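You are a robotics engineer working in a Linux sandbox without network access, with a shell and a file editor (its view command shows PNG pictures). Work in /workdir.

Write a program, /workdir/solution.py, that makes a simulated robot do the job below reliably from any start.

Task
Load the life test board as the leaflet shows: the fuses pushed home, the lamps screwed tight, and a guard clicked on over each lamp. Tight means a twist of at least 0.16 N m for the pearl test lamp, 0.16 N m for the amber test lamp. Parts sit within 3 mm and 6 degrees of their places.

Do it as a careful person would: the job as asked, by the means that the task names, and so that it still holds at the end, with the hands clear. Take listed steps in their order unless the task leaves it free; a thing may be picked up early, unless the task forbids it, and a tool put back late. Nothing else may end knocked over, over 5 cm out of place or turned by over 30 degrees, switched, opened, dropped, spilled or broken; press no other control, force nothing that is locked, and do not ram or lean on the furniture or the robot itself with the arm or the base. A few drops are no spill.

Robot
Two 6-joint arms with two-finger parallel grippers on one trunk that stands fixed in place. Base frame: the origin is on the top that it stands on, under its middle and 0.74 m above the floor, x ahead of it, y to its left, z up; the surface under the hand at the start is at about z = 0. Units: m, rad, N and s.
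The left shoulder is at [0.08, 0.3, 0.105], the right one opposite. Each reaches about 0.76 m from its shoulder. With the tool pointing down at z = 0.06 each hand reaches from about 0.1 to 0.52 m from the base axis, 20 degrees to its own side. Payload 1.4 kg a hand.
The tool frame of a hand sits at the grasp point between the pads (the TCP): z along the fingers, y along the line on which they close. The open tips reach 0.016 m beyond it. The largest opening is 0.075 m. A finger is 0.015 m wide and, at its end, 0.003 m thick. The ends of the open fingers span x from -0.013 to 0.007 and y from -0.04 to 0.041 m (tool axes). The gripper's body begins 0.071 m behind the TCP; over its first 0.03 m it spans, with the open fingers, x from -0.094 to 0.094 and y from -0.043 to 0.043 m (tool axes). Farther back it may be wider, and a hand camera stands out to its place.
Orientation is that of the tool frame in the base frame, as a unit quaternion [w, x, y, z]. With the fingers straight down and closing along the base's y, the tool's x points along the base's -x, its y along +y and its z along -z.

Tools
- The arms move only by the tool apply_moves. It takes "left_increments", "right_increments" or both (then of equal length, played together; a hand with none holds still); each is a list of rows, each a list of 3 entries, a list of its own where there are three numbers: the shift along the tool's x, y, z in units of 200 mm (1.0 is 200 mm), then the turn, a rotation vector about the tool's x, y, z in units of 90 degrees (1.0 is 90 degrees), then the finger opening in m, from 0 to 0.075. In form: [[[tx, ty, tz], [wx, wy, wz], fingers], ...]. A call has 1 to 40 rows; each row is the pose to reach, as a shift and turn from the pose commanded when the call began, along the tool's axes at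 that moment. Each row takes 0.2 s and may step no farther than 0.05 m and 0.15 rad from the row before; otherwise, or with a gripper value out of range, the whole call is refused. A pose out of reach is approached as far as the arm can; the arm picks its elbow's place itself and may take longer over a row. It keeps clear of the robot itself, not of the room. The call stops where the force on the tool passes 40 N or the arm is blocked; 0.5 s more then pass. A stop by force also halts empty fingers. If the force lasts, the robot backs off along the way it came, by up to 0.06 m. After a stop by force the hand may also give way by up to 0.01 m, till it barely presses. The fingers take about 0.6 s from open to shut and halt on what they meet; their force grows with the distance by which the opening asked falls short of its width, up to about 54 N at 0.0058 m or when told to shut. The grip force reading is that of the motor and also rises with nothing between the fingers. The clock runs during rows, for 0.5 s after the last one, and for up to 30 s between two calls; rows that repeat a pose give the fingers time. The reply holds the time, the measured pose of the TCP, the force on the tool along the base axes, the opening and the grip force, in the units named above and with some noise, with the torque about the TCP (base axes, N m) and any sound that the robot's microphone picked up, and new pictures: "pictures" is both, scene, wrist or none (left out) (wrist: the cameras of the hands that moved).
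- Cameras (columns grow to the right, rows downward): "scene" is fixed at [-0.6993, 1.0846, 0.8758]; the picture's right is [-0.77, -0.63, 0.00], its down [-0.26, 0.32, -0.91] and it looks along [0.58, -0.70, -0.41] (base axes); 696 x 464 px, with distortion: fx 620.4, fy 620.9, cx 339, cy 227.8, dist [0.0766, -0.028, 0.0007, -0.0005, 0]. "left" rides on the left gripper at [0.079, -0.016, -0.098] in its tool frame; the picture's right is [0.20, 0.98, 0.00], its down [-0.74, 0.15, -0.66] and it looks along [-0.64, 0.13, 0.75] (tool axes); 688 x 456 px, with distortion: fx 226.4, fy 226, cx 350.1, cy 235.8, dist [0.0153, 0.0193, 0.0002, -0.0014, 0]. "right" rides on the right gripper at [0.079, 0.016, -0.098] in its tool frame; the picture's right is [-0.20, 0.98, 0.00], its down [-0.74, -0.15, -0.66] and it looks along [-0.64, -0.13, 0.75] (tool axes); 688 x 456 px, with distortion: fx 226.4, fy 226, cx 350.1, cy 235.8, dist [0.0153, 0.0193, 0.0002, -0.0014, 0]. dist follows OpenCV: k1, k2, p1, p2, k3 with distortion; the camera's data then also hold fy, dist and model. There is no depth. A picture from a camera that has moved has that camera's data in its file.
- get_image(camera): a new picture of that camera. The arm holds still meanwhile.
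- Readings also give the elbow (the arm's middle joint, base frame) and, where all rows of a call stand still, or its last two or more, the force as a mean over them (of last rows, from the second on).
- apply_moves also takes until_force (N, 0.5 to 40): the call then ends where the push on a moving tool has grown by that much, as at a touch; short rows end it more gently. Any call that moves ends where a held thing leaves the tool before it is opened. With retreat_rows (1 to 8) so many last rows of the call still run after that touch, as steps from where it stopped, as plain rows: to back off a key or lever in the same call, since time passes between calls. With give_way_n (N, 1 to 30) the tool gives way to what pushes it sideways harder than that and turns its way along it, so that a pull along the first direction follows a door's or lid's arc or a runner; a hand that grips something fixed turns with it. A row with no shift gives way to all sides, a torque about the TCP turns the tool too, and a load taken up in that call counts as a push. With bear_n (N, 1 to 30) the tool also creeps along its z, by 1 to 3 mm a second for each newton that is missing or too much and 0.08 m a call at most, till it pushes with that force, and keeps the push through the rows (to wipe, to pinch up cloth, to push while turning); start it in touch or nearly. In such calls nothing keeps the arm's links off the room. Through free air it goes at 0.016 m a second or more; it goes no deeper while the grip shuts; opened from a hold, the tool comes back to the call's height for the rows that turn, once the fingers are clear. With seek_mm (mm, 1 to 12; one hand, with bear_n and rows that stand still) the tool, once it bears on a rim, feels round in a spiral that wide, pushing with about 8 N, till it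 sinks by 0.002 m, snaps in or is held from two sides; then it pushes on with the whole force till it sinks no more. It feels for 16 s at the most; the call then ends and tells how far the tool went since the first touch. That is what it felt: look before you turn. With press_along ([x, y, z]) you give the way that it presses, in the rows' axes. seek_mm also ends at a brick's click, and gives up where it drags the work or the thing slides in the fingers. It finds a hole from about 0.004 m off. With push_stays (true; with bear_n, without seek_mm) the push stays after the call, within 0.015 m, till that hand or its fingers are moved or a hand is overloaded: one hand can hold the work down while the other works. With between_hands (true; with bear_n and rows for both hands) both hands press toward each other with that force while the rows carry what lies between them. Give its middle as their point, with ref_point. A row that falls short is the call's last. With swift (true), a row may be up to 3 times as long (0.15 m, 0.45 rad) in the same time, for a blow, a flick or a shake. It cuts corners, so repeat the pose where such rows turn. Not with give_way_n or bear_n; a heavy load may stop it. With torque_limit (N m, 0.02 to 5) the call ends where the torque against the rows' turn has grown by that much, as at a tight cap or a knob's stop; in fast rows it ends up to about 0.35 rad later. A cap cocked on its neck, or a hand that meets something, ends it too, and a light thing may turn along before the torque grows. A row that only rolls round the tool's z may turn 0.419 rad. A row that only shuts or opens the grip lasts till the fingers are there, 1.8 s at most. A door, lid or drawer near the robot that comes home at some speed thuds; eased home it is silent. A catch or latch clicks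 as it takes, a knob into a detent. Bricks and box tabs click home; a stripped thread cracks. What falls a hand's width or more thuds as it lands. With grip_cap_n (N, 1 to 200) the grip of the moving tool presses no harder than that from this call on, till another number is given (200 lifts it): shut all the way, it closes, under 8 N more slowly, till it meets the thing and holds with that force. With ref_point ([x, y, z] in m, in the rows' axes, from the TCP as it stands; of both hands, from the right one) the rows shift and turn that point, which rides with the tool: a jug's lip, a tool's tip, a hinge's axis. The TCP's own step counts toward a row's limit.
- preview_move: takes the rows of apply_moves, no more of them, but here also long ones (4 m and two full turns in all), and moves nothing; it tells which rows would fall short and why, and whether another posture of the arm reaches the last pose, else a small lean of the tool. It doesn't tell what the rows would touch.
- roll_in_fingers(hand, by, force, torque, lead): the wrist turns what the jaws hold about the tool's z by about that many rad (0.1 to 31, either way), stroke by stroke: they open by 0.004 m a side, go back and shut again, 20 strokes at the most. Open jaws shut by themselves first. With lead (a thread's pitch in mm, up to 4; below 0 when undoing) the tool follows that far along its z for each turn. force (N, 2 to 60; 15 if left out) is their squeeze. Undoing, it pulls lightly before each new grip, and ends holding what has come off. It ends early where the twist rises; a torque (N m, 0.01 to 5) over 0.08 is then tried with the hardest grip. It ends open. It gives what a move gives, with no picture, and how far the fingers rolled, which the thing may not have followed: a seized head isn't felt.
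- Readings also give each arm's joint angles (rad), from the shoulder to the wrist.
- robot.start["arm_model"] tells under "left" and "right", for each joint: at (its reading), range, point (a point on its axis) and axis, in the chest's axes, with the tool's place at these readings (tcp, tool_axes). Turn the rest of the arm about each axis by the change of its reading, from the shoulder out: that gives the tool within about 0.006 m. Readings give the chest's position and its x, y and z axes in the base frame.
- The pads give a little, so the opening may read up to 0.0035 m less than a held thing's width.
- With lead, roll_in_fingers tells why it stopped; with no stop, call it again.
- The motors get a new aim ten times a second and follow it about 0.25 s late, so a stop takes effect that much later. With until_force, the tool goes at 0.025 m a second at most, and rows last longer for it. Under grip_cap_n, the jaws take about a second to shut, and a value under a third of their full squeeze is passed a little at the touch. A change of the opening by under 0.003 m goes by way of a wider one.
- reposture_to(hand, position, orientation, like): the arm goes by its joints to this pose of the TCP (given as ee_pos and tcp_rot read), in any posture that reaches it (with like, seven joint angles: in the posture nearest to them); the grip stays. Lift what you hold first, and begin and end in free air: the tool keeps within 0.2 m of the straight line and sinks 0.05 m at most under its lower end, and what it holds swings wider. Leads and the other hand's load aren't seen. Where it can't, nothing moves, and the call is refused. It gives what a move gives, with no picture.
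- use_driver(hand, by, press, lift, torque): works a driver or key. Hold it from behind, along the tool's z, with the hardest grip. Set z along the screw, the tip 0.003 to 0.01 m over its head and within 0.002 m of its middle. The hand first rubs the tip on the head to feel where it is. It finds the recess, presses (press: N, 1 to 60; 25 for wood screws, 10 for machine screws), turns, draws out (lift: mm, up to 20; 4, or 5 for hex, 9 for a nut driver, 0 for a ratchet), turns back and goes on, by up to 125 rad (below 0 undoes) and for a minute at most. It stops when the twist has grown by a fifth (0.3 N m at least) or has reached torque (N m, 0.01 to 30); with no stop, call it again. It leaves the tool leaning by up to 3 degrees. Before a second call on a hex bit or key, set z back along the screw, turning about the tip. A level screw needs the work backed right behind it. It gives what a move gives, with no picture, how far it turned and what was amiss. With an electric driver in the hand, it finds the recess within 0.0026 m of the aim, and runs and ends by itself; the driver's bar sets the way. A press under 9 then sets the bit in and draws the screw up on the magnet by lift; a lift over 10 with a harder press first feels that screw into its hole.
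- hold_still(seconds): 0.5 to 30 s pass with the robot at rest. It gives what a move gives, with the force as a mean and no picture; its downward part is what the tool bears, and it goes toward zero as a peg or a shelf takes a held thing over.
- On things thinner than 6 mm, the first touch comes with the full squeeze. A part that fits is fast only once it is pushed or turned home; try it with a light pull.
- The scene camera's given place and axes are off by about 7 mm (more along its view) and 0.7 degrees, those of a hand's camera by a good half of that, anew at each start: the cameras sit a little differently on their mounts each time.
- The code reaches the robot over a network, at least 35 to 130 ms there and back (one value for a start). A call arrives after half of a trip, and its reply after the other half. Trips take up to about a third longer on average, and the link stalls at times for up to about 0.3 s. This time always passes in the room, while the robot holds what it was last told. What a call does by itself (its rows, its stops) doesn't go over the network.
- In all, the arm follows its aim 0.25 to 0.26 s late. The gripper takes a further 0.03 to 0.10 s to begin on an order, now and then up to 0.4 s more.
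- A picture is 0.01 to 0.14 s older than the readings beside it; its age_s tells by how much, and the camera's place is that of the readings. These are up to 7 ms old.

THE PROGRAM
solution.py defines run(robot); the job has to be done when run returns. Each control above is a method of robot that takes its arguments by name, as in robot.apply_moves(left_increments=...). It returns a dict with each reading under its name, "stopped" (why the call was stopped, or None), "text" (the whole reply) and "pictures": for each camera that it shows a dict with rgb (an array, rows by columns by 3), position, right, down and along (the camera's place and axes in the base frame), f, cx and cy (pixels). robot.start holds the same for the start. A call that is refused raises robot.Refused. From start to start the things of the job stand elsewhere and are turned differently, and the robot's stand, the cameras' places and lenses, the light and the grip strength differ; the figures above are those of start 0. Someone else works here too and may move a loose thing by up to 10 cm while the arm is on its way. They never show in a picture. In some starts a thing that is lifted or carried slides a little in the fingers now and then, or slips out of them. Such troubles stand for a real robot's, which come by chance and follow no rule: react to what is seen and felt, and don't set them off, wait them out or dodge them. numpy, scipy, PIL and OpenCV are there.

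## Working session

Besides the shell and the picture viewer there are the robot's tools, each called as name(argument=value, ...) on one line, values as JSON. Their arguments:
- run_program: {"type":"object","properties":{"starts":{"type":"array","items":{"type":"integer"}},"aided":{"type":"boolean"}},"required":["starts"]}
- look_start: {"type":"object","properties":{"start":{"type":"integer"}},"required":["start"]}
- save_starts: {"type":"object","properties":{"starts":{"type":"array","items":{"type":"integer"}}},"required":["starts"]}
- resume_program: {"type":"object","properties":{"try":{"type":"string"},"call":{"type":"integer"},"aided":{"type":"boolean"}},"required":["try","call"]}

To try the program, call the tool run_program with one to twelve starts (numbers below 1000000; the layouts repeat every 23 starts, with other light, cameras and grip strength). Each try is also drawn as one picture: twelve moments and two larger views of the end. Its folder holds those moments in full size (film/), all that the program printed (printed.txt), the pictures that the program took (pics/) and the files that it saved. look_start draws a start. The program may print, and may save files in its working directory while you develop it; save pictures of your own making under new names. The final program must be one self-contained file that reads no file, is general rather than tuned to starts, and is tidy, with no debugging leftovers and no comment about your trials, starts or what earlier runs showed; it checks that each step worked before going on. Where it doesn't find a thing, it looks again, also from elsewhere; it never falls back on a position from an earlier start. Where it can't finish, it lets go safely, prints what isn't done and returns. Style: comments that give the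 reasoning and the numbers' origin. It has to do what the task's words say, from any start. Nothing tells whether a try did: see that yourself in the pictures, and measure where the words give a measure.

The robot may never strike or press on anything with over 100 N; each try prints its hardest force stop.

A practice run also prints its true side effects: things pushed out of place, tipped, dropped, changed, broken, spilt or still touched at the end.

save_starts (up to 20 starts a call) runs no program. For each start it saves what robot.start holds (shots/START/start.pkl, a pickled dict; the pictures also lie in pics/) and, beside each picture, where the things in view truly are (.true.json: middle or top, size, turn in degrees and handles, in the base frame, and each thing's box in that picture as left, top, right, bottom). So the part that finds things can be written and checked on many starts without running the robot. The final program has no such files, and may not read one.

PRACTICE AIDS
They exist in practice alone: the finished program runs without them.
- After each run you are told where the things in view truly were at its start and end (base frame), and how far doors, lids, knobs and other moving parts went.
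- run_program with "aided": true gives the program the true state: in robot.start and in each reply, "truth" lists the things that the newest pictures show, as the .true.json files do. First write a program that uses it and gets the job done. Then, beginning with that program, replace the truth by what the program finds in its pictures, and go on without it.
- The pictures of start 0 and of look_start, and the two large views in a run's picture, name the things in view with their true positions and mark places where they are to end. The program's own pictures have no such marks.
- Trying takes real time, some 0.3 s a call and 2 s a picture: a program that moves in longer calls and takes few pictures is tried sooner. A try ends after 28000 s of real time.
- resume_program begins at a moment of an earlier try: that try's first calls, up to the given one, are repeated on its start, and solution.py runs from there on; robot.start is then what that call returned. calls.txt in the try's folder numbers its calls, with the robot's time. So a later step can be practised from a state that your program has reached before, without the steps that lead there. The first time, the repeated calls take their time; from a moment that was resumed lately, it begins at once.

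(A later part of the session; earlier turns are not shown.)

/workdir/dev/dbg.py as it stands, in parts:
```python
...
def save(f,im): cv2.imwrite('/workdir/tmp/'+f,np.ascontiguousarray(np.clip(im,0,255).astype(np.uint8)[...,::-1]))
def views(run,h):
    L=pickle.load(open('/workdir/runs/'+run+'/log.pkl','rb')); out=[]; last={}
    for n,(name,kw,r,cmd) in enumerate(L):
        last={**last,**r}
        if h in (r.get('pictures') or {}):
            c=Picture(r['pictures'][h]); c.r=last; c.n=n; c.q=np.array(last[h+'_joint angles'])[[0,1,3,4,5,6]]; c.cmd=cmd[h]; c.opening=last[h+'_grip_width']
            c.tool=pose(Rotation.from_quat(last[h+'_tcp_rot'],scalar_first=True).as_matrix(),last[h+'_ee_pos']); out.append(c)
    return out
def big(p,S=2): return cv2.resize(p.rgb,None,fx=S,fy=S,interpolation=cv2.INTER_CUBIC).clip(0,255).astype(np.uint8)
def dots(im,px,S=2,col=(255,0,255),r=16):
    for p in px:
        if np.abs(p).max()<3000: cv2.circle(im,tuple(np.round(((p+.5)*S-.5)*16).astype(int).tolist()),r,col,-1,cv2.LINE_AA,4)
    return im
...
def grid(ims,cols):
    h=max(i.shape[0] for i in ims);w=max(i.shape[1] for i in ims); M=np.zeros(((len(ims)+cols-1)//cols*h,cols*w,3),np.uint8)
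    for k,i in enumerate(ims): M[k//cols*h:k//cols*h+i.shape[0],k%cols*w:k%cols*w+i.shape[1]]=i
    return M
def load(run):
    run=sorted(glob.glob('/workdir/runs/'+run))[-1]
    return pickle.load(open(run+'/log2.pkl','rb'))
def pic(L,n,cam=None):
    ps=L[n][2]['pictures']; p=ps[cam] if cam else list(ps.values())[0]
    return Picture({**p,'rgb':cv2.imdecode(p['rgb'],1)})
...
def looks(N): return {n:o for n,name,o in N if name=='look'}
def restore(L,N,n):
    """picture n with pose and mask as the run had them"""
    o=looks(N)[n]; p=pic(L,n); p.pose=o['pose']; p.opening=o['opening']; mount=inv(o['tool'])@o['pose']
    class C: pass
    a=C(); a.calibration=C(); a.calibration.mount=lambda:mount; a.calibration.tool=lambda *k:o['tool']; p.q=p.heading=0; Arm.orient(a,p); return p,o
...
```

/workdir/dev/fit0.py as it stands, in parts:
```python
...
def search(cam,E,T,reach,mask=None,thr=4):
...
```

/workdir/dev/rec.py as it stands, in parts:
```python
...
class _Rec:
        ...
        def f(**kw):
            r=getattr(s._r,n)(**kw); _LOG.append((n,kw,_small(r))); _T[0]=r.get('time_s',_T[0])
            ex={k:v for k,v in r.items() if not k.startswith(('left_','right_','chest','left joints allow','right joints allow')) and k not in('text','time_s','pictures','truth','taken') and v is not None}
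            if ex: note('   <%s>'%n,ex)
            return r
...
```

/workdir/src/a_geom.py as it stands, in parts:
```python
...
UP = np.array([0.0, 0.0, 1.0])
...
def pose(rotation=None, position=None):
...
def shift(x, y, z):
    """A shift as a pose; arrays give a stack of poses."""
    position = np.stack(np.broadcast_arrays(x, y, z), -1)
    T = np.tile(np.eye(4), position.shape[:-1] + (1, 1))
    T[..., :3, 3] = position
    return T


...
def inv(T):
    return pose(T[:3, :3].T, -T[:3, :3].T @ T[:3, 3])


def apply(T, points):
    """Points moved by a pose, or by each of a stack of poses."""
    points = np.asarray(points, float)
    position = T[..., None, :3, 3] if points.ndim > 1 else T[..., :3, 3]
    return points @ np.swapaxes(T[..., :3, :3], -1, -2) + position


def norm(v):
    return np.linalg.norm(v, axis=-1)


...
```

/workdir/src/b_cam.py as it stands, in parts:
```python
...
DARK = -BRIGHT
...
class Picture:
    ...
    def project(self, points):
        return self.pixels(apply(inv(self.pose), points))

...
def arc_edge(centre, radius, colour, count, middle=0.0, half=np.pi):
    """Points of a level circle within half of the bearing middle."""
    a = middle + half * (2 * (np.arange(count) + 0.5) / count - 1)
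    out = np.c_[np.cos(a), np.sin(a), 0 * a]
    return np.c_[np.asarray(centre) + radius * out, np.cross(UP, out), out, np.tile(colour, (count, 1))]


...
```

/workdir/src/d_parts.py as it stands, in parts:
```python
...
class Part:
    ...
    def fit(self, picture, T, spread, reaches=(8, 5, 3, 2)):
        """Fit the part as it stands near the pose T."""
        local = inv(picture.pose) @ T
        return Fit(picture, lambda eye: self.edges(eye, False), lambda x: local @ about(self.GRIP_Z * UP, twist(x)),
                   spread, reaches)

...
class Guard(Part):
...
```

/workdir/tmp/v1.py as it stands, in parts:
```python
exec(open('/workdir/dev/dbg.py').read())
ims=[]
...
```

```bash
cd /workdir; for s in 4 1 0; do echo == $s; grep "MISHAP\|PLAN\|GONE\|heard\|lowered\|pressed\|Trace\|REFUSED" runs/013_start$s/trace.txt | grep -v "{'heard': 'snap'}" | cut -c1-150; done; tail -4 runs/013_start7/trace.txt
```

```text
== 4
[26 43s] PLAN 1 left red fuse [152.3  71.3] yaw -90 tilt 0 to 0 [272.5 244.6] cost 3.6
[40 83s]    lowered [-0.2  0.3  4.9] [ 0.2 -0.  -0.2] [ 0.1 -0.5  5.6]
[41 86s]    pressed [-0.1  0.2 -0.7] [ 0.2  0.1 -0.2] [ 0.6 -0.2  5.7] 1
[45 90s] PLAN 2 left blue fuse [152.2 119.3] yaw 0 tilt 0 to 1 [266.4 164.8] cost 3.7
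[57 109s]    lowered [-0.3  0.2  6.3] [ 0.  -0.1  0.3] [ 0.1 -0.8  6. ]
[58 112s]    pressed [-0.5  0.2  0.4] [-0.1  0.1  0.4] [ 0.3 -0.7  8.1] 1
[62 116s] MISHAP the blue fuse does not show where it was set
[63 118s] MISHAP the blue fuse did not click
[63 118s] PLAN 5 right blue fuse [149.7 -24.9] yaw 90 tilt 0 to 4 [247.9 -74.5] cost 5.8
[79 146s]    lowered [0.6 0.3 5.1] [ 0.2 -0.3 -0.3] [1.1 0.7 4.6]
[80 149s]    pressed [ 0.3  0.2 -1. ] [ 0.  -0.1 -0.2] [-0.2  0.4  6.7] 1
[84 153s] PLAN 3 left red fuse [150.8  23.1] yaw -90 tilt 0 to 2 [260.2  85.1] cost 4.4
[103 188s]    lowered [-0.2 -0.4  5.1] [-0.3 -0.1  0.3] [ 0.3 -0.8  5.4]
[104 191s]    pressed [-0.3 -0.1 -0.8] [-0.2  0.   0.4] [-1.4 -0.4  4.9] 1
[108 196s] PLAN 4 right red fuse [151.7 -73.8] yaw 90 tilt 0 to 3 [254.1   5.3] cost 5.4
[124 226s]    lowered [-1.2  0.2  8.2] [ 0.1  0.1 -0.5] [0.9 2.2 9.5]
[126 228s] MISHAP the red fuse did not go in
[131 233s]    lowered [0.8 1.6 3.4] [ 0.5 -0.4  0.1] [0.4 1.  7. ]
[132 236s]    pressed [ 0.7  1.  -3. ] [-0.  -0.   0.3] [-0.2  0.1  2.8] 1
[136 241s] PLAN 1 right pearl lamp [ 332.  -301.3] yaw -15 tilt 8 to 3 [313.9   0.7] cost 12.1
[154 272s]    lowered [0.8 1.1 3.1] [ 0.4 -0.6 -0.1] [-0.5  0.4  0.7]
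[158 277s] MISHAP the pearl lamp does not show where it was set
[158 277s] PLAN 1 left pearl lamp [313.9   0.7] yaw -45 tilt 8 to 0 [332.3 240. ] cost 1.8
[162 290s] MISHAP the pearl lamp is not where it was
[163 294s] PLAN 1 left pearl lamp [313.9   0.7] yaw -45 tilt 8 to 0 [332.3 240. ] cost 1.8
[165 296s] MISHAP the pearl lamp is not where it was
[166 299s] PLAN 1 left pearl lamp [313.9   0.7] yaw -45 tilt 8 to 0 [332.3 240. ] cost 1.8
[168 301s] MISHAP the pearl lamp is not where it was
[169 304s] PLAN 1 left pearl lamp [313.9   0.7] yaw -45 tilt 8 to 0 [332.3 240. ] cost 1.8
[171 306s] MISHAP the pearl lamp is not where it was
[172 309s] PLAN 1 left pearl lamp [313.9   0.7] yaw -45 tilt 8 to 0 [332.3 240. ] cost 1.8
[174 311s] MISHAP the pearl lamp is not where it was
[175 314s] PLAN 2 right amber lamp [ 309.8 -228.7] yaw 15 tilt 32 to 1 [326.2 160.2] cost 4.7
[180 326s] MISHAP the amber lamp is not between the fingers
[181 329s] PLAN 2 right amber lamp [ 384.9 -208.6] yaw 15 tilt 32 to 1 [326.2 160.2] cost 5.2
[192 347s] MISHAP a pose is out of reach
[192 347s] MISHAP the amber lamp lies too awkwardly in the hand
[192 347s] MISHAP the amber lamp lies too awkwardly in the hand
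[192 347s] MISHAP the amber lamp lies too awkwardly in the hand
[192 347s] MISHAP the amber lamp lies too awkwardly in the hand
== 1
[26 43s] PLAN 5 right blue fuse [ 159.1 -151.2] yaw 90 tilt 0 to 4 [ 271.7 -256.5] cost 4.5
[40 75s]    lowered [ 0.1 -0.1  4.9] [-0.1 -0.2 -0.1] [-1.5  2.5  6.7]
[41 78s]    pressed [-0.1 -0.2 -0.8] [-0.   0.   0.1] [-2.   2.7  7.9] 1
[45 82s] PLAN 1 right red fuse [144.7 -55.6] yaw 90 tilt 0 to 0 [268.3  63.5] cost 5.7
[58 102s]    lowered [0.1 0.7 6.3] [ 0.5 -0.3 -0.1] [1.1 3.1 5.1]
[59 106s]    pressed [-0.2  0.3  0.1] [ 0.4 -0.1  0.1] [1.5 0.  0.4] 1
[63 111s] PLAN 4 right red fuse [ 166.5 -198.4] yaw 0 tilt 0 to 3 [ 270.9 -176.5] cost 4.3
[76 131s]    lowered [1.8 0.2 5.2] [-0.1 -0.3  0. ] [2.  0.  5.8]
[77 134s]    pressed [ 1.1  0.1 -0.4] [-0.  -0.5 -0.1] [ 1.3 -0.6  2.9] 1
[81 138s] MISHAP the red fuse does not show where it was set
[82 140s] MISHAP the red fuse did not click
[82 140s] PLAN 2 right blue fuse [137.3  -8.3] yaw 90 tilt 0 to 1 [269.2 -16.5] cost 5.3
[97 164s]    lowered [1.  0.1 5.8] [ 0.5 -0.1 -0.2] [0.7 1.2 6.3]
[98 167s]    pressed [ 1.  -0.1 -0.8] [ 0.1 -0.1 -0.1] [0.  0.4 4.1] 1
[102 172s] PLAN 3 right red fuse [ 151.7 -103.4] yaw 0 tilt 0 to 2 [270.  -96.5] cost 4.6
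[121 201s]    lowered [-0.6 -0.4 10.2] [0.2 0.  0.2] [ 3.7  0.6 12.6]
[123 203s] MISHAP the red fuse did not go in
[133 215s]    lowered [ 1.4 -0.1  5. ] [ 0.2 -0.4  0.1] [ 2.1 -0.1  4.7]
[134 218s]    pressed [ 1.1 -0.2 -0.6] [ 0.1 -0.2  0.1] [0.4 0.4 4.7] 1
[138 223s] MISHAP the red fuse does not show where it was set
[139 225s] MISHAP the red fuse did not click
[139 225s] PLAN 1 right pearl lamp [ 283.6 -473.6] yaw -30 tilt 16 to 0 [328.3  64.1] cost 2.7
[143 232s] MISHAP the pearl lamp is not between the fingers
[144 234s] PLAN 1 right pearl lamp [ 356.6 -451. ] yaw -30 tilt 16 to 0 [328.3  64.1] cost 2.9
[148 239s] MISHAP the pearl lamp is not between the fingers
[149 242s] PLAN 1 right pearl lamp [ 414.8 -390.9] yaw -15 tilt 16 to 0 [328.3  64.1] cost 3.1
[153 247s] MISHAP the pearl lamp is not between the fingers
[154 250s] PLAN 1 right pearl lamp [ 283.4 -474.7] yaw -30 tilt 16 to 0 [328.3  64.1] cost 2.7
[158 255s] MISHAP the pearl lamp is not between the fingers
[159 257s] PLAN 1 right pearl lamp [ 356.  -450.8] yaw -30 tilt 16 to 0 [328.3  64.1] cost 2.9
[163 263s] MISHAP the pearl lamp is not between the fingers
[164 265s] PLAN 1 right pearl lamp [ 414.3 -390.7] yaw -15 tilt 16 to 0 [328.3  64.1] cost 3.1
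[168 271s] MISHAP the pearl lamp is not between the fingers
[169 273s] PLAN 2 right amber lamp [ 260. -401.] yaw -15 tilt 8 to 1 [329.2 -15.9] cost 1.7
[186 302s]    lowered [-1.2 -0.3  0.9] [-0.   0.1  0. ] [-1.5  1.3  3.1]
[227 405s] PLAN 3 right pearl lamp [ 283.3 -474.9] yaw -30 tilt 8 to 2 [330.  -95.9] cost 1.6
[245 436s]    lowered [ 2.4  1.2 -0.5] [ 0.2 -0.6  0. ] [2.1 1.2 1. ]
[285 534s] PLAN 4 right pearl lamp [ 355.4 -449.2] yaw -30 tilt 8 to 3 [ 330.9 -175.8] cost 1.6
[289 540s] MISHAP the pearl lamp is not between the fingers
[290 542s] PLAN 4 right pearl lamp [ 414.9 -389.5] yaw -15 tilt 8 to 3 [ 330.9 -175.8] cost 1.8
[294 548s] MISHAP the pearl lamp is not between the fingers
[295 550s] PLAN 4 right pearl lamp [ 355.5 -450.2] yaw -30 tilt 8 to 3 [ 330.9 -175.8] cost 1.6
[299 555s] MISHAP the pearl lamp is not between the fingers
[300 558s] PLAN 4 right pearl lamp [ 415.1 -390. ] yaw -15 tilt 8 to 3 [ 330.9 -175.8] cost 1.8
[304 563s] MISHAP the pearl lamp is not between the fingers
[305 565s] PLAN 4 right pearl lamp [ 355.7 -450.6] yaw -30 tilt 8 to 3 [ 330.9 -175.8] cost 1.6
[318 586s]    lowered [1.5 0.3 0. ] [ 0.  -0.4  0.3] [2.4 1.4 0.3]
[328 601s] MISHAP the fingers did not close on the pearl lamp
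[366 694s] PLAN 5 right amber lamp [ 330.5 -377.1] yaw -15 tilt 0 to 4 [ 331.7 -255.8] cost 1.2
[377 711s]    lowered [ 0.6 -0.   0.9] [-0.4 -0.4  0.4] [0.9 1.3 4.8]
[419 812s] PLAN 5 right guard [107.7 113.4] yaw 90 tilt 18 to 4 [ 331.7 -255.8] cost 2.7
[425 824s] MISHAP the fingers did not close on the guard
[427 828s] PLAN 5 right guard [221.5 166.2] yaw 75 tilt 24 to 4 [ 331.7 -255.8] cost 3.5
[435 839s] MISHAP the fingers did not close on the guard
[437 842s] PLAN 5 right guard [111.  112.5] yaw 90 tilt 18 to 4 [ 331.7 -255.8] cost 2.7
[443 851s] MISHAP the fingers did not close on the guard
[445 854s] PLAN 5 right guard [221. 166.] yaw 75 tilt 24 to 4 [ 331.7 -255.8] cost 3.5
[453 866s] MISHAP the fingers did not close on the guard
[455 869s] PLAN 5 right guard [110.4 112.1] yaw 90 tilt 18 to 4 [ 331.7 -255.8] cost 2.7
[457 871s]    GONE guard [110.4 112.1] 2.41 False
[457 871s] MISHAP the guard is not where it was
[457 871s] PLAN 5 right guard [ 37.4 102.5] yaw 135 tilt 18 to 4 [ 331.7 -255.8] cost 2.8
[464 883s] MISHAP the fingers did not close on the guard
[466 886s] PLAN 4 right guard [ 37.1 103.8] yaw 135 tilt 18 to 3 [ 330.9 -175.8] cost 2.9
[473 895s] MISHAP the fingers did not close on the guard
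[475 898s] PLAN 4 right guard [ 36.1 104.3] yaw 135 tilt 18 to 3 [ 330.9 -175.8] cost 2.9
[483 909s] MISHAP the fingers did not close on the guard
[485 913s] PLAN 4 right guard [221.  165.4] yaw 75 tilt 24 to 3 [ 330.9 -175.8] cost 3.6
[491 922s] MISHAP the fingers did not close on the guard
[493 925s] PLAN 4 right guard [ 36.2 104.4] yaw 135 tilt 18 to 3 [ 330.9 -175.8] cost 2.9
[499 935s] MISHAP the fingers did not close on the guard
[501 938s] PLAN 4 right guard [219.1 165.3] yaw 75 tilt 24 to 3 [ 330.9 -175.8] cost 3.6
[509 950s] MISHAP the fingers did not close on the guard
[511 953s] PLAN 4 right guard [ 36.1 104.2] yaw 135 tilt 18 to 3 [ 330.9 -175.8] cost 2.9
[516 962s] MISHAP the fingers did not close on the guard
[518 965s] PLAN 3 left guard [374.3 313.3] yaw 0 tilt 36 to 2 [330.  -95.9] cost 4.9
[528 986s] MISHAP the fingers did not close on the guard
[530 989s] PLAN 3 left guard [261.7 274.2] yaw 15 tilt 36 to 2 [330.  -95.9] cost 4.5
[540 1006s] MISHAP the guard slipped out of the fingers
[540 1006s] PLAN 3 left guard [367. 310.] yaw 0 tilt 36 to 2 [330.  -95.9] cost 4.8
[548 1019s] MISHAP the fingers did not close on the guard
[550 1022s] PLAN 3 left guard [371.9 308.1] yaw 0 tilt 36 to 2 [330.  -95.9] cost 4.8
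[556 1030s] MISHAP the fingers did not close on the guard
[558 1033s] PLAN 3 left guard [371.6 307.6] yaw 0 tilt 36 to 2 [330.  -95.9] cost 4.8
[566 1044s] MISHAP the fingers did not close on the guard
[568 1047s] PLAN 3 right guard [219.3 164.2] yaw 75 tilt 24 to 2 [330.  -95.9] cost 3.8
[578 1069s] MISHAP the fingers did not close on the guard
[580 1072s] PLAN 2 left guard [264.4 276. ] yaw 0 tilt 24 to 1 [329.2 -15.9] cost 2.9
[600 1111s]    lowered [0.6 0.8 3.5] [-0.2  0.1  0.5] [ 0.7 -1.   4.6]
[601 1114s]    pressed [1.4 0.6 3.4] [-0.5 -0.3  0.5] [ 0.3 -0.5  4. ] 1
== 0
[26 43s] PLAN 5 right blue fuse [179.1 -58.1] yaw 0 tilt 0 to 4 [ 256.2 -363.8] cost 5.3
[40 76s]    lowered [-0.1  0.   5.9] [-0.2 -0.1  0.1] [0.7 0.2 6.4]
[41 78s]    pressed [-0.3  0.1  0.3] [-0.2  0.1  0.1] [0.5 0.2 8.4] 1
[45 83s] PLAN 4 right red fuse [ 181.4 -106.3] yaw 90 tilt 0 to 3 [ 257.1 -283.8] cost 4.4
[58 104s]    lowered [-0.1  0.3  4.8] [ 0.3 -0.2  0.2] [0.2 0.9 5.4]
[59 107s]    pressed [-0.2  0.  -1.3] [ 0.1 -0.   0.1] [-1.3  1.3  4.9] 1
[63 112s] PLAN 3 right red fuse [ 190.1 -249.9] yaw 90 tilt 0 to 2 [ 258.1 -203.8] cost 4.4
[78 133s]    lowered [-0.   0.7  4.7] [ 0.2 -0.2 -0.1] [-1.4 -0.1  4.5]
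[79 136s]    pressed [ 0.1  0.5 -1.2] [ 0.   0.1 -0. ] [-0.4  0.2  6.6] 1
[83 140s] PLAN 1 right red fuse [ 184.8 -151.8] yaw 0 tilt 0 to 0 [259.9 -43.8] cost 4.7
[101 168s]    lowered [-0.4  1.2  5.8] [0.4 0.3 0.5] [3.7 0.8 8.1]
[102 172s]    pressed [-1.   0.7  1. ] [0.4 0.2 0.5] [-0.4 -0.6  3.6] 1
[106 176s] MISHAP the red fuse does not show where it was set
[107 179s] MISHAP the red fuse did not click
[107 179s] PLAN 2 right blue fuse [ 187.1 -201.6] yaw 0 tilt 0 to 1 [ 259.  -123.8] cost 4.1
[120 199s]    lowered [-0.4  0.8  6. ] [ 0.4 -0.1  0.1] [ 0.3 -1.   5.6]
[121 202s]    pressed [-0.3  0.4  0.3] [ 0.2  0.1 -0. ] [-0.1 -0.3  5.1] 1
[125 207s] PLAN 1 right pearl lamp [ 312.6 -578.7] yaw -30 tilt 8 to 0 [319.9 -44.5] cost 2.4
[138 233s]    lowered [-0.8 -0.6  2.4] [-0.1 -0.1 -0.2] [1.8 1.2 6. ]
[177 330s] PLAN 2 right amber lamp [ 370.7 -486.7] yaw -30 tilt 8 to 1 [ 319.  -124.5] cost 2.0
[196 362s]    lowered [-1.5 -0.4  2. ] [-0.1  0.3  0.2] [-0.4  1.7  4.2]
[231 457s] PLAN 3 right pearl lamp [ 386.1 -564.6] yaw -45 tilt 8 to 2 [ 318.  -204.5] cost 2.2
[235 465s] MISHAP the pearl lamp is not between the fingers
[236 467s] PLAN 3 right pearl lamp [ 453.2 -510.1] yaw 0 tilt 8 to 2 [ 318.  -204.5] cost 2.6
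[255 498s]    lowered [ 1.5 -0.   1.4] [-0.2 -0.4 -0.2] [2.1 0.5 0.7]
[290 592s] PLAN 4 right pearl lamp [ 385.2 -563.9] yaw -45 tilt 8 to 3 [ 317.1 -284.5] cost 2.1
[305 617s]    lowered [-0.2  0.2  2. ] [-0.   0.   0.2] [ 0.4 -1.1  5.2]
[346 716s] PLAN 5 right amber lamp [ 297.7 -502.4] yaw -45 tilt 0 to 4 [ 316.2 -364.5] cost 1.4
[359 736s]    lowered [-0.8  0.3  1.7] [-0.1  0.3  0.3] [0.8 0.5 3.3]
[402 842s] PLAN 5 right guard [108.7  85.1] yaw 75 tilt 18 to 4 [ 316.2 -364.5] cost 2.3
[421 879s]    lowered [1.2 0.1 2. ] [-0.3 -0.4  0.2] [ 0.7 -0.3  2.3]
[422 882s]    pressed [ 1.3 -0.1  1.1] [-0.3 -0.6  0.2] [1.7 0.  2.2] 1
[426 886s] PLAN 4 right guard [207.2  98.2] yaw 75 tilt 18 to 3 [ 317.1 -284.5] cost 2.6
[441 914s]    lowered [1.4 0.4 0.5] [-0.  -0.4  0.1] [1.8 1.6 1.6]
[442 916s]    pressed [1.5 0.3 0.5] [ 0.  -0.5  0. ] [2.5 0.7 0.7] 1
[446 921s] PLAN 3 right guard [296.9  79.8] yaw 60 tilt 18 to 2 [ 318.  -204.5] cost 2.8
[462 949s]    lowered [1.1 0.3 1.7] [ 0.2 -0.4  0.2] [0.9 1.3 1.3]
[463 952s]    pressed [1.  0.3 0.7] [ 0.2 -0.5  0.3] [1.7 0.8 1.5] 1
[467 956s] PLAN 2 right guard [415.3  85.4] yaw 45 tilt 30 to 1 [ 319.  -124.5] cost 4.5
[482 982s]    lowered [1.4 0.9 2.1] [ 0.2 -0.4 -0. ] [1.7 0.9 1.4]
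[483 985s]    pressed [0.9 1.1 1. ] [ 0.3 -0.4  0.1] [ 1.4  1.1 -0.3] 1
[487 990s] PLAN 1 left guard [210.9 202.9] yaw -60 tilt 30 to 0 [319.9 -44.5] cost 3.5
[494 1005s] MISHAP the fingers did not close on the guard
[496 1008s] PLAN 1 left guard [208.5 201.8] yaw -60 tilt 30 to 0 [319.9 -44.5] cost 3.4
[498 1009s]    GONE guard [208.5 201.8] 2.94 False
[498 1009s] MISHAP the guard is not where it was
[498 1009s] MISHAP none found
[498 1009s] MISHAP none found
[498 1009s] MISHAP none found
[498 1009s] MISHAP none found
[46 86s] MISHAP the red fuse does not show in the hand
[48 88s]    board left (110, 1.0) [ 0.2 -0.4  0.1] [-0.  -0.  -0.1]
[48 88s]    hold red fuse 8 1.0 [-0.2 -0.   0. ] [-0.1 -0.1  0. ] TRUE [0.264, 0.259, 0.069] err [-0.2  0.4  0.1] tilt 1/0.2 yaw 0/0.3
[48 88s] MISHAP the red fuse does not show in the hand
```

```bash
cd /workdir && sed -n '/^\[186 /,/^\[227 /p' runs/013_start1/trace.txt | grep -v "board\|settle" | cut -c1-170; echo; grep -B1 "did not close" runs/013_start[01]/trace.txt | grep gripped | cut -d: -f2 | cut -c1-100 | awk '{printf "%s %s; ", $1,$4}'; echo;  sed -n '/^\[145 /,/^\[158 /p;/^\[185 /,/^\[192 /p' runs/013_start4/trace.txt | grep -v "board\|settle\|MISH" | cut -c1-170
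```

```text
[186 302s]    lowered [-1.2 -0.3  0.9] [-0.   0.1  0. ] [-1.5  1.3  3.1]
[190 306s]    locate amber lamp 33 0.89 [ 0.8 -0.   0.4] [ 0. -0.  0.] TRUE [0.324, -0.02, 0.076] err [ 0.8 -0.   0.4] tilt 0/0.0 yaw 79/0.0
[192 311s]    locate amber lamp 36 1.0 [-1.2 -0.1 -0.5] [-0.  0. -0.] TRUE [0.324, -0.02, 0.076] err [-0.5 -0.1 -0.1] tilt 0/0.0 yaw 79/-0.6
[194 314s]    locate amber lamp 27 0.84 [0.8 0.  1.3] [ 0.  0. -0.] TRUE [0.324, -0.02, 0.076] err [ 0.3 -0.   1.2] tilt 0/0.0 yaw 79/-0.6
[196 317s]    gripped 0.0475 [0.3 1.  0.3] [-4.  3. -2.]
[197 327s]    stroke 4.17 [0.02, -0.18, 0.08] [0.7, 0.6, 1.0] 0.030810031691572773
[201 339s]    gripped 0.0473 [-0.3 -0.5  1.3] [2. 2. 1.]
[202 349s]    stroke 4.18 [-0.14, 0.12, 0.06] [2.9, 3.3, 0.2] 0.0284167470111602
[206 361s]    gripped 0.0484 [1.1 0.3 0.4] [ 5. -1.  2.]
[207 369s]    stroke 4.17 [0.1, -0.26, 0.09] [0.9, 1.1, 0.8] 0.026027368768319358
[211 381s]    gripped 0.0475 [ 0.6 -0.3  1.5] [6. 1. 4.]
[212 388s]    <apply_moves> {'stopped': 'stopped in row 26 (right hand): the torque grew by the amount asked; the commanded pose is now the measured one', 'stopped in row
[213 389s]    stroke 3.12 [-0.13, 0.02, -0.37] [-1.6, 0.5, -0.1] 0.024241733972159757
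[214 390s]    twist 0 -13.8 [-14.   4.   9.] [0.8 0.9 0.8]
[215 391s]    twist 1 -13.8 [-16.   4.  17.] [1.8 1.5 1.4]
[216 392s]    twist 2 -13.9 [-14.   7.  24.] [2.  1.2 1.5]
[217 394s]    twist 3 -13.9 [-13.   4.  34.] [2.5 0.3 1.4]
[218 395s]    twist 4 -14.3 [ 4.  1. 34.] [1.6 0.6 1.3]
[219 396s]    twist 5 -14.7 [20. -9. 33.] [1.4 0.1 2. ]
[220 397s]    twist 6 -15.2 [ 49. -14.  31.] [ 1.7 -2.   0.9]
[221 398s]    twist 7 -16.0 [ 47. -13.  32.] [ 1.2 -1.1  1.7]
[222 400s]    twist 8 -16.7 [ 44. -12.  33.] [ 1.5 -1.5  2.3]
[223 401s]    twist 9 -18.1 [-12.   9.  37.] [2.7 2.1 3.4]

runs/013_start0/trace.txt-[494 0.01; runs/013_start1/trace.txt-[328 0.0528; runs/013_start1/trace.txt-[425 0.0225; runs/013_start1/trace.txt-[435 0.0221; runs/013_start1/trace.txt-[443 0.0225; runs/013_start1/trace.txt-[453 0.0222; runs/013_start1/trace.txt-[464 0.022; runs/013_start1/trace.txt-[473 0.0221; runs/013_start1/trace.txt-[483 0.0222; runs/013_start1/trace.txt-[491 0.0224; runs/013_start1/trace.txt-[499 0.0222; runs/013_start1/trace.txt-[509 0.0224; runs/013_start1/trace.txt-[516 0.0226; runs/013_start1/trace.txt-[528 0.0225; runs/013_start1/trace.txt-[548 0.0224; runs/013_start1/trace.txt-[556 0.0221; runs/013_start1/trace.txt-[566 0.0227; runs/013_start1/trace.txt-[578 0.0222; 
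[185 334s]    locate amber lamp 20 0.65 [2.9 0.  0.2] [-0. -0.  0.] TRUE [0.408, -0.184, 0.049] err [3.5 0.3 0.7] tilt 0/0.0 yaw 20/4.4
[189 340s]    gripped 0.0475 [-0.5  0.2  0.2] [ 2.  2. -1.]
[190 342s]    lifted -0.22394091225275137 1.5237695866519991 0.0473 [ 1.5 -0.5 -0.9]
```

```bash
cd /workdir && sed -n '/^\[487 /,/^\[497 /p' runs/013_start0/trace.txt | cut -c1-170 | head -24; sed -n '/^\[419 /,/^\[426 /p' runs/013_start1/trace.txt | cut -c1-170 | head -12; cat > dev/show.py <<'E'
# show.py run n[,n...] [crop scale]: pictures of a run, whole or cropped round the fingertips
exec(open('/workdir/dev/dbg.py').read())
ims=[]; args=sys.argv[1:]; S=float(args.pop(0)); cols=int(args.pop(0))
for a in args:
    run,ns=a.split(':'); L,N=load(run)
    for n in ns.split(','):
        n=int(n)
        while not L[n][2].get('pictures'): n-=1
        p=pic(L,n); im=big(p,S)
        if S>1: cy,cx=int(215*S),int(345*S); im=np.ascontiguousarray(im[max(cy-190,0):cy+190,cx-220:cx+220])
        cv2.putText(im,'%s:%d'%(run[-2:],n),(3,14),0,.5,(255,255,0)); ims.append(im)
save('m.png',grid(ims,cols))
E
python3 dev/show.py 2 3 013_start0:489,491,498 013_start1:423,143 013_start4:191
```

```text
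[487 990s]    board right (43, 0.98) [-0.1 -0.5 -0.3] [-0.1  0.  -0. ]
[487 990s]    locate guard 62 0.72 [ 0.8  1.  -0.4] [ 0.  -0.1 -0. ] TRUE [0.324, -0.12, 0.079] err [ 1.   1.  -0.4] tilt 0/0.1 yaw -35/-0.0
[487 990s] PLAN 1 left guard [210.9 202.9] yaw -60 tilt 30 to 0 [319.9 -44.5] cost 3.5
[490 999s]    board left (113, 0.98) [-0.7 -0.9  1.3] [-0.1 -0.   0.1]
[490 999s]    locate guard 64 0.74 [ 0.  -0.1 -0. ] [-0.1  0.  -0. ] TRUE [0.21, 0.205, 0.057] err [ 0.8 -0.8  0.1] tilt 0/0.1 yaw 2/0.7
[492 1002s]    board left (104, 0.93) [-0.1 -0.2  1. ] [-0.1 -0.1  0.2]
[492 1002s]    locate guard 66 0.77 [-1.   0.6  1. ] [-0.  -0.1 -0. ] TRUE [0.21, 0.205, 0.057] err [-0.2 -0.1  1.2] tilt 0/0.1 yaw 2/0.7
[492 1002s]       settle [ 0.3 -0.1 -3.8] [0.6 0.5 0.4] [ 1.3  8.4 -1.1 -5.   0.7 -1.8]
[493 1003s]       settle [ 0.4 -0.1 -0.5] [-0.  -0.7  0.5] [ 0.7 -4.1 -3.4 -0.1  0.5 -0.4]
[494 1005s]    gripped 0.01 [-0.3  0.5  0.7] [ 0.  3. -1.]
[494 1005s] MISHAP the fingers did not close on the guard
[496 1008s] PLAN 1 left guard [208.5 201.8] yaw -60 tilt 30 to 0 [319.9 -44.5] cost 3.4
[498 1009s]    board left (117, 0.97) [ 0.7 -0.9  2.5] [-0.3 -0.6 -0.4]
[498 1009s]    GONE guard [208.5 201.8] 2.94 False
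[498 1009s] MISHAP the guard is not where it was
[498 1009s] MISHAP none found
[498 1009s] MISHAP none found
[498 1009s] MISHAP none found
[498 1009s] MISHAP none found
[419 812s]    board right (70, 0.97) [0.4 0.1 0.1] [ 0.  -0.1  0. ]
[419 812s]    locate amber lamp 34 0.94 [ 0.5 -1.8  1.1] [-0.  0. -0.] TRUE [0.324, -0.26, 0.067] err [ 0.3 -0.5  0.4] tilt 0/0.0 yaw 232/-0.6
[419 812s] PLAN 5 right guard [107.7 113.4] yaw 90 tilt 18 to 4 [ 331.7 -255.8] cost 2.7
[421 818s]    board right (83, 0.95) [ 0.2 -0.5  0.1] [-0.1 -0.1 -0.1]
[421 818s]    locate guard 60 0.7 [ 0.1  0.4 -0.4] [-0.1  0.3  0. ] TRUE [0.106, 0.109, 0.057] err [ 0.8  2.  -1.8] tilt 0/0.3 yaw 26/-0.6
[423 822s]    board right (40, 1.0) [-0.5 -0.2 -0.4] [0.  0.1 0.1]
[423 822s]    locate guard 59 0.69 [ 0.2 -0.5  1. ] [-0.1  0.2  0. ] TRUE [0.106, 0.109, 0.057] err [ 1.1  1.6 -0.8] tilt 0/0.2 yaw 26/-0.6
[423 822s]       settle [-1.4  0.5 -1.5] [-0.3 -0.2  0.5] [  2.3  14.3  18.7 -19.2   4.5  14.8]
[424 823s]       settle [-0.2  0.2 -1.4] [-0.2 -0.6  0.3] [  2.3 -12.7   4.8  -8.7   9.4   8. ]
[425 824s]    gripped 0.0225 [-0.4  1.2 -0.3] [ 0.  1. -1.]
[425 824s] MISHAP the fingers did not close on the guard
[427 828s] PLAN 5 right guard [221.5 166.2] yaw 75 tilt 24 to 4 [ 331.7 -255.8] cost 3.5
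```

View /workdir/tmp/m.png

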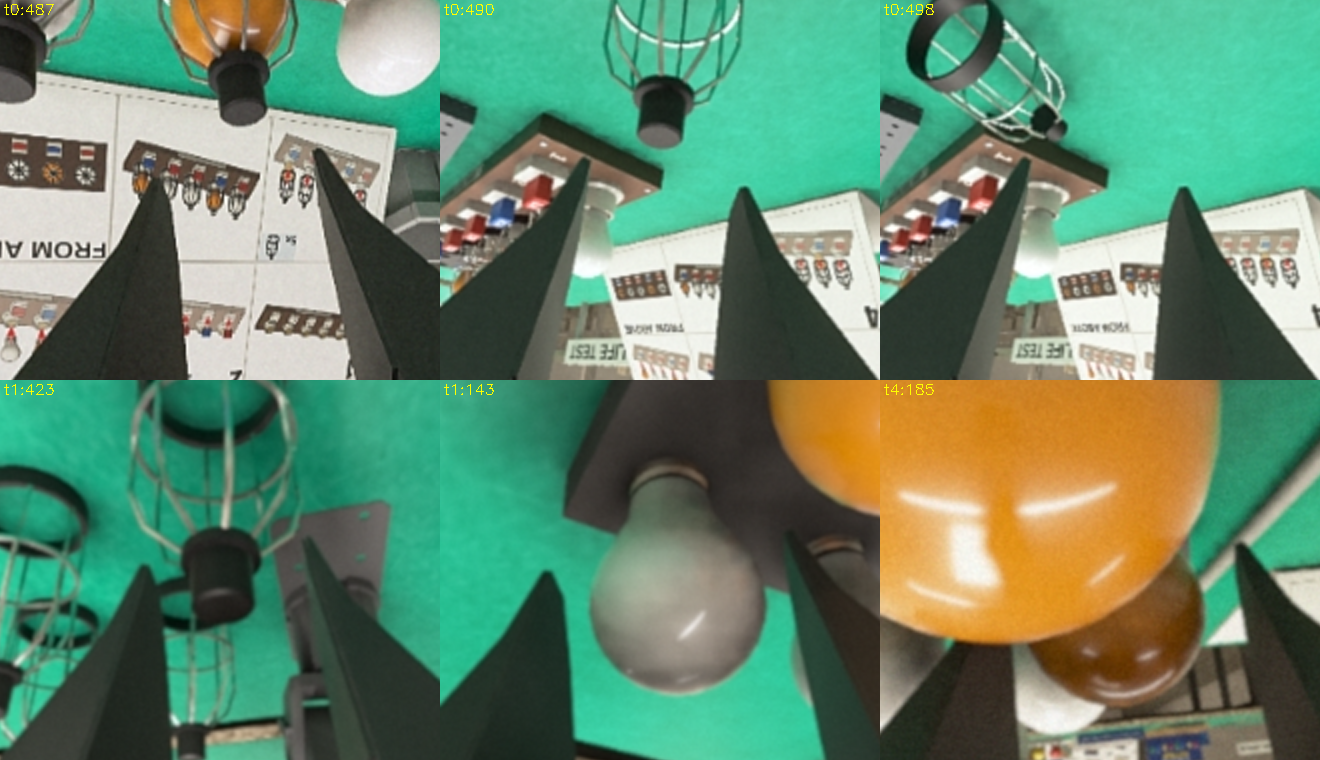

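```bash
cd /workdir && cat > tmp/v2.py <<'E'
exec(open('/workdir/dev/dbg.py').read())
np.set_printoptions(precision=1)
L,N=load('012_start0')
def T_of(r,h): return pose(Rotation.from_quat(r[h+'_tcp_rot'],scalar_first=True).as_matrix(),r[h+'_ee_pos'])
T0=T_of(L[32][2],'right'); o=looks(N)[30]; Tr=T_of(L[29][2],'right')
C=shift(.3,-.2,0)@inv(o['board'])@shift(*(o['tool'][:3,3]-Tr[:3,3]))
print([ (apply(C@T0,np.array(r[0])*.2)*1e3).round().tolist() for r in L[33][1]['right_increments']])
print(L[33][2]['text'][:900])
ims=[]
for run,n in (('013_start1',423),('013_start0',492),('013_start1',526)):
    L,N=load(run)
    while not L[n][2].get('pictures'): n-=1
    p,o=restore(L,N,n); S=6; im=big(p,S)
    g=min((q for q in o['parts'] if q[0]=='guard'),key=lambda q:norm(q[2][:2,3]-o['tool'][:2,3]))
    G=Guard('black',g[2]); f=G.fit(p,g[2],[.005,.005,.003,.01,.01,.1]); T=p.pose@f.pose
    for r,z,c in ((.0118,.0942,(255,0,0)),(.0118,.098,(255,255,0)),(.0088,.098,(0,255,255)),(.0088,.1136,(255,0,255))):
        dots(im,p.project(apply(T,arc_edge(z*UP,r,DARK,30)[:,:3])),S,c,16)
    c=(p.project(apply(T,.1*UP))*S).astype(int); ims.append((np.clip(im[c[1]-220:c[1]+220,c[0]-220:c[0]+220]/255.,0,1)**.6*255))
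save('m.png',grid(ims,3))
E
python3 tmp/v2.py
```

```text
[[181.0, -55.0, 80.0], [182.0, -56.0, 100.0], [181.0, -57.0, 120.0], [181.0, -57.0, 120.0], [203.0, -76.0, 119.0], [222.0, -97.0, 118.0], [240.0, -120.0, 117.0], [254.0, -143.0, 116.0], [266.0, -168.0, 115.0], [276.0, -194.0, 114.0], [283.0, -219.0, 112.0], [287.0, -246.0, 111.0], [289.0, -272.0, 111.0], [287.0, -298.0, 110.0], [284.0, -323.0, 109.0], [278.0, -347.0, 108.0], [270.0, -371.0, 107.0], [270.0, -371.0, 107.0], [269.0, -369.0, 77.0], [269.0, -369.0, 77.0], [269.0, -369.0, 77.0], [269.0, -369.0, 77.0]]
time_s: 66.1
left_ee_pos: [0.1091, 0.4908, 0.1976]
left_tcp_rot: [0.079, -0.605, 0.79, 0.06]
left_ft_force: [-0.3, -0.1, 0.3]
left_torque: [0.0, 0.01, -0.03]
left_grip_width: 0.075
left_gripper_force: 0.0
left_joint angles: [-1.319, -0.253, 0.0, 1.737, 1.459, 1.566, -0.012]
left_elbow: [0.049, 0.2549, 0.3609]
right_ee_pos: [0.2755, -0.3006, 0.1131]
right_tcp_rot: [0.005, -0.006, 1.0, 0.019]
right_ft_force: [-1.2, 1.3, -0.6]
right_torque: [-0.09, -0.02, 0.08]
right_grip_width: 0.0
right_gripper_force: 41.0
right_joint angles: [-0.024, -0.056, 0.0, 1.925, 1.262, 1.532, -0.037]
right_elbow: [0.0649, -0.2999, 0.369]
right joints allow a turn about the tool's z of: [2.094, -2.094]
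chest position: [-0.0001, 0.0001, 0.105]
chest axes: [[1.0, 0.0, 0.0], [0.0, 1.0, 0.0], [0.0, 0.0, 1.0]]
stopped in row 17 (right hand): the held thing left the tool; the commanded pose is now the measured one
```

View /workdir/tmp/m.png

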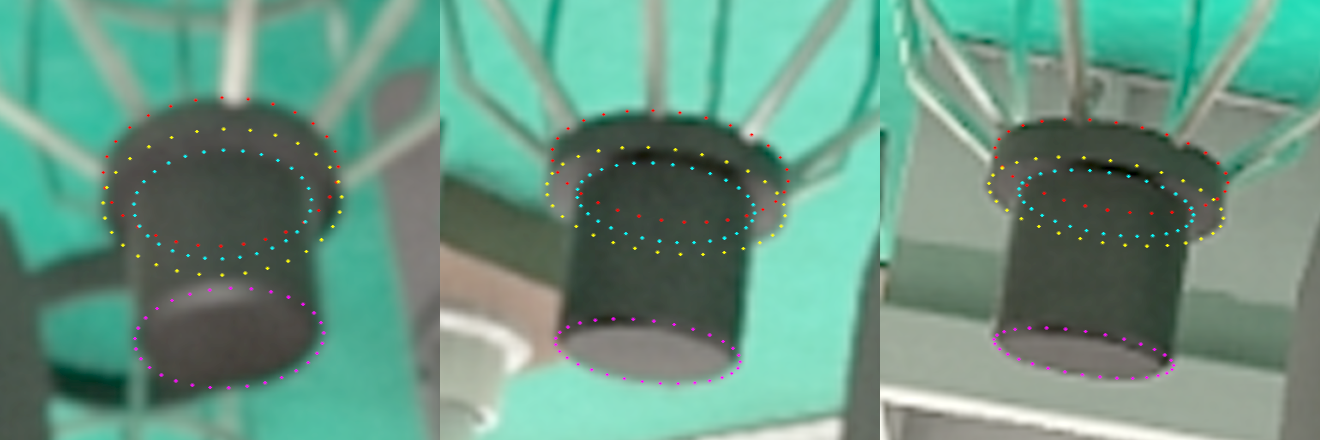

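```bash
cd /workdir && sed -n '/^\[530 /,/^\[540 /p' runs/013_start1/trace.txt | grep -v board| cut -c1-160; grep "gripped 0.01[0-9]" runs/013_start0/trace.txt | tail -5; for s in 0 1; do grep -E "twist|stroke|locate .* lamp.*0.06[67]\]" runs/013_start$s/trace.txt | python3 -c "
import sys,re
for l in sys.stdin:
    if 'stroke' in l: w=re.findall(r'-?\d+\.\d*',l); print('S',w[0],w[3],end='; ')
    elif 'twist' in l: w=re.findall(r'-?\d+\.\d*',l); print(w[0],w[3],end='|')
    else: print(' =>',re.search(r'yaw \S+',l)[0])
"; done; sed -n '/^\[148 /,/^\[158 /p' runs/013_start4/trace.txt | grep -v "board" | cut -c1-160; tail -9 runs/013_start4/trace.txt | head -4
```

```text
[530 989s] PLAN 3 left guard [261.7 274.2] yaw 15 tilt 36 to 2 [330.  -95.9] cost 4.5
[532 992s]    locate guard 70 0.81 [-0.1 -0.   0.1] [ 0.4 -0.3 -0.1] TRUE [0.26, 0.269, 0.057] err [ 0.2 -0.5  1. ] tilt 0/0.5 yaw -7/-0.7
[534 995s]    locate guard 63 0.73 [-0.7 -1.2 -0.3] [ 0.5 -0.3 -0. ] TRUE [0.26, 0.269, 0.057] err [-0.7 -1.6  0.7] tilt 0/0.5 yaw -7/-0.6
[534 995s]       settle [ 0.3  2.2 -1.3] [0.4 0.5 0.3] [ 11.3   6.3   9.5 -12.1  21.3  14.5]
[535 996s]       settle [-0.1  1.2 -0.3] [-0.6  0.2  0.4] [ -2.2 -11.6   2.7  -4.2   6.1 -15.5]
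[536 998s]       settle [-0.1  0.1 -0.7] [-0.8  0.5  0.3] [  0.4 -11.2   1.8  -2.2  14.1  -6.3]
[537 999s]    gripped 0.0143 [-0.7 -0.1  0.5] [ 0. -1.  0.]
[538 1000s]    lifted -0.2273519161566928 -0.3669021423094443 0.0 [ 0.1 -0.6 -1.5]
[70 121s]    gripped 0.0135 [-0.2  0.1 -0.4] [ 0. -1. -1.]
[410 857s]    gripped 0.017 [-0.1 -0.5  0. ] [ 3. -1.  1.]
[432 897s]    gripped 0.0165 [ 0.  -0.3  0.4] [-1.  0.  0.]
[454 934s]    gripped 0.0165 [-0.4  0.   0.9] [-1.  7.  2.]
[475 968s]    gripped 0.0168 [0.5 2.1 1.1] [ 0. -3.  1.]
S 4.17 0.04; S 4.18 0.07; S 4.17 0.05; S 3.02 -0.29; -8.0 -3.|-8.1 5.|-8.4 19.|-8.5 31.|-8.6 30.|-9.3 30.|-9.9 27.|-10.4 37.| => yaw -89/0.7
S 4.04 0.04; S 4.04 0.08; S 4.03 0.04; S 3.56 -0.33; -54.1 20.|-54.3 32.|-54.6 33.|-55.0 36.| => yaw 253/0.7
S 4.17 0.05; S 4.17 0.07; S 4.17 0.08; S 3.08 -0.34; -34.1 8.|-34.1 22.|-34.2 25.|-34.5 33.|-34.7 36.| => yaw 212/0.7
S 4.3 0.07; S 4.3 0.09; S 4.3 0.09; S 2.65 -0.33; -24.3 25.|-24.4 31.|-24.6 32.|-25.0 30.|-25.7 29.|-26.5 32.|-26.8 34.|-27.7 31.|-28.4 34.|-29.1 35.|-29.7 33.|-30.6 32.| => yaw 239/0.7
S 4.18 0.09; S 4.18 0.06; S 4.18 0.05; S 2.96 -0.32; -64.9 1.|-65.0 10.|-65.1 17.|-65.3 29.|-65.6 29.|-65.8 29.|-66.1 34.|-67.0 28.|-67.6 30.|-68.4 31.|-69.1 33.|-69.9 31.| => yaw 225/0.7
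S 4.17 0.08; S 4.18 0.06; S 4.17 0.09; S 3.12 -0.37; -13.8 9.|-13.8 17.|-13.9 24.|-13.9 34.|-14.3 34.|-14.7 33.|-15.2 31.|-16.0 32.|-16.7 33.|-18.1 37.| => yaw 259/-0.6
S 4.17 0.06; S 4.17 0.08; S 4.18 0.07; S 3.05 -0.3; -17.3 7.|-17.5 13.|-17.5 26.|-17.6 30.|-18.0 34.|-18.3 32.|-19.0 33.|-19.8 34.|-20.1 35.|-21.2 32.|-22.1 32.|-22.6 32.| => yaw 261/-0.6
S 4.17 0.04; S 4.16 0.04; S 4.18 0.07; S 3.07 -0.34; -33.5 10.|-33.5 16.|-33.6 30.|-33.9 31.|-34.2 32.|-34.7 32.|-35.4 32.|-36.6 31.|-37.1 33.|-37.4 33.|-38.2 32.|-38.6 35.| => yaw 260/-0.6
S 4.17 0.06; S 4.18 0.07; S 4.17 0.02; S 2.99 -0.32; -44.1 26.|-44.2 27.|-44.7 27.|-45.0 33.|-45.3 26.|-46.2 31.|-46.5 28.|-47.3 32.|-48.2 32.|-48.6 33.|-49.5 32.|-50.1 34.| => yaw 232/-0.6
[148 262s]    slid? 26 0.54 13.1 | 30 0.62 18.6
[148 262s]    hold pearl lamp 30 0.62 [ 0.1 -0.3 -0.4] [ 0.7 -2.5 -0.1] TRUE [0.321, 0.016, 0.102] err [  5.4   3.4 -10.1] tilt 1/2.0 yaw 75/59.7
[148 262s]       settle [ 3.9 -0.5 -5.1] [ 0.4 -2.  -0.2] [  7.9 -26.7  16.3 -14.7  -9.9  10.8]
[149 264s]       settle [ 0.2 -0.9 -5.4] [ 0.6 -1.3 -0.2] [  5.1 -26.3  12.6 -11.1  -9.6   6.8]
[150 266s]       settle [-0.  -0.6 -5.3] [ 0.6 -1.3 -0.8] [  2.8 -25.2   7.6  -7.7  -6.5  12.7]
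[151 267s]       settle [ 0.1 -0.6 -5.2] [ 0.7 -1.4 -0.9] [  1.7 -22.7   0.8  -2.3  -4.6  13.2]
[152 268s]       settle [ 0.1 -0.6 -4.9] [ 0.7 -1.4 -1. ] [  1.2 -25.    1.9  -3.7  -2.5  14.1]
[154 272s]    lowered [0.8 1.1 3.1] [ 0.4 -0.6 -0.1] [-0.5  0.4  0.7]
[190 342s]    lifted -0.22394091225275137 1.5237695866519991 0.0473 [ 1.5 -0.5 -0.9]
[192 347s]    board right (163, 0.96) [-3.   0.2 -1.9] [-0.2  0.3  0.3]
[192 347s]    slid? 20 0.39 7.4 | 31 0.61 18.3
[192 347s]    hold amber lamp 31 0.61 [ 4.4  0.4 -1.8] [ 0.5 -4.6 -0.2] TRUE [0.317, 0.178, 0.114] err [ 0.3 -0.7 -2.5] tilt 0/4.5 yaw 61/45.3
```

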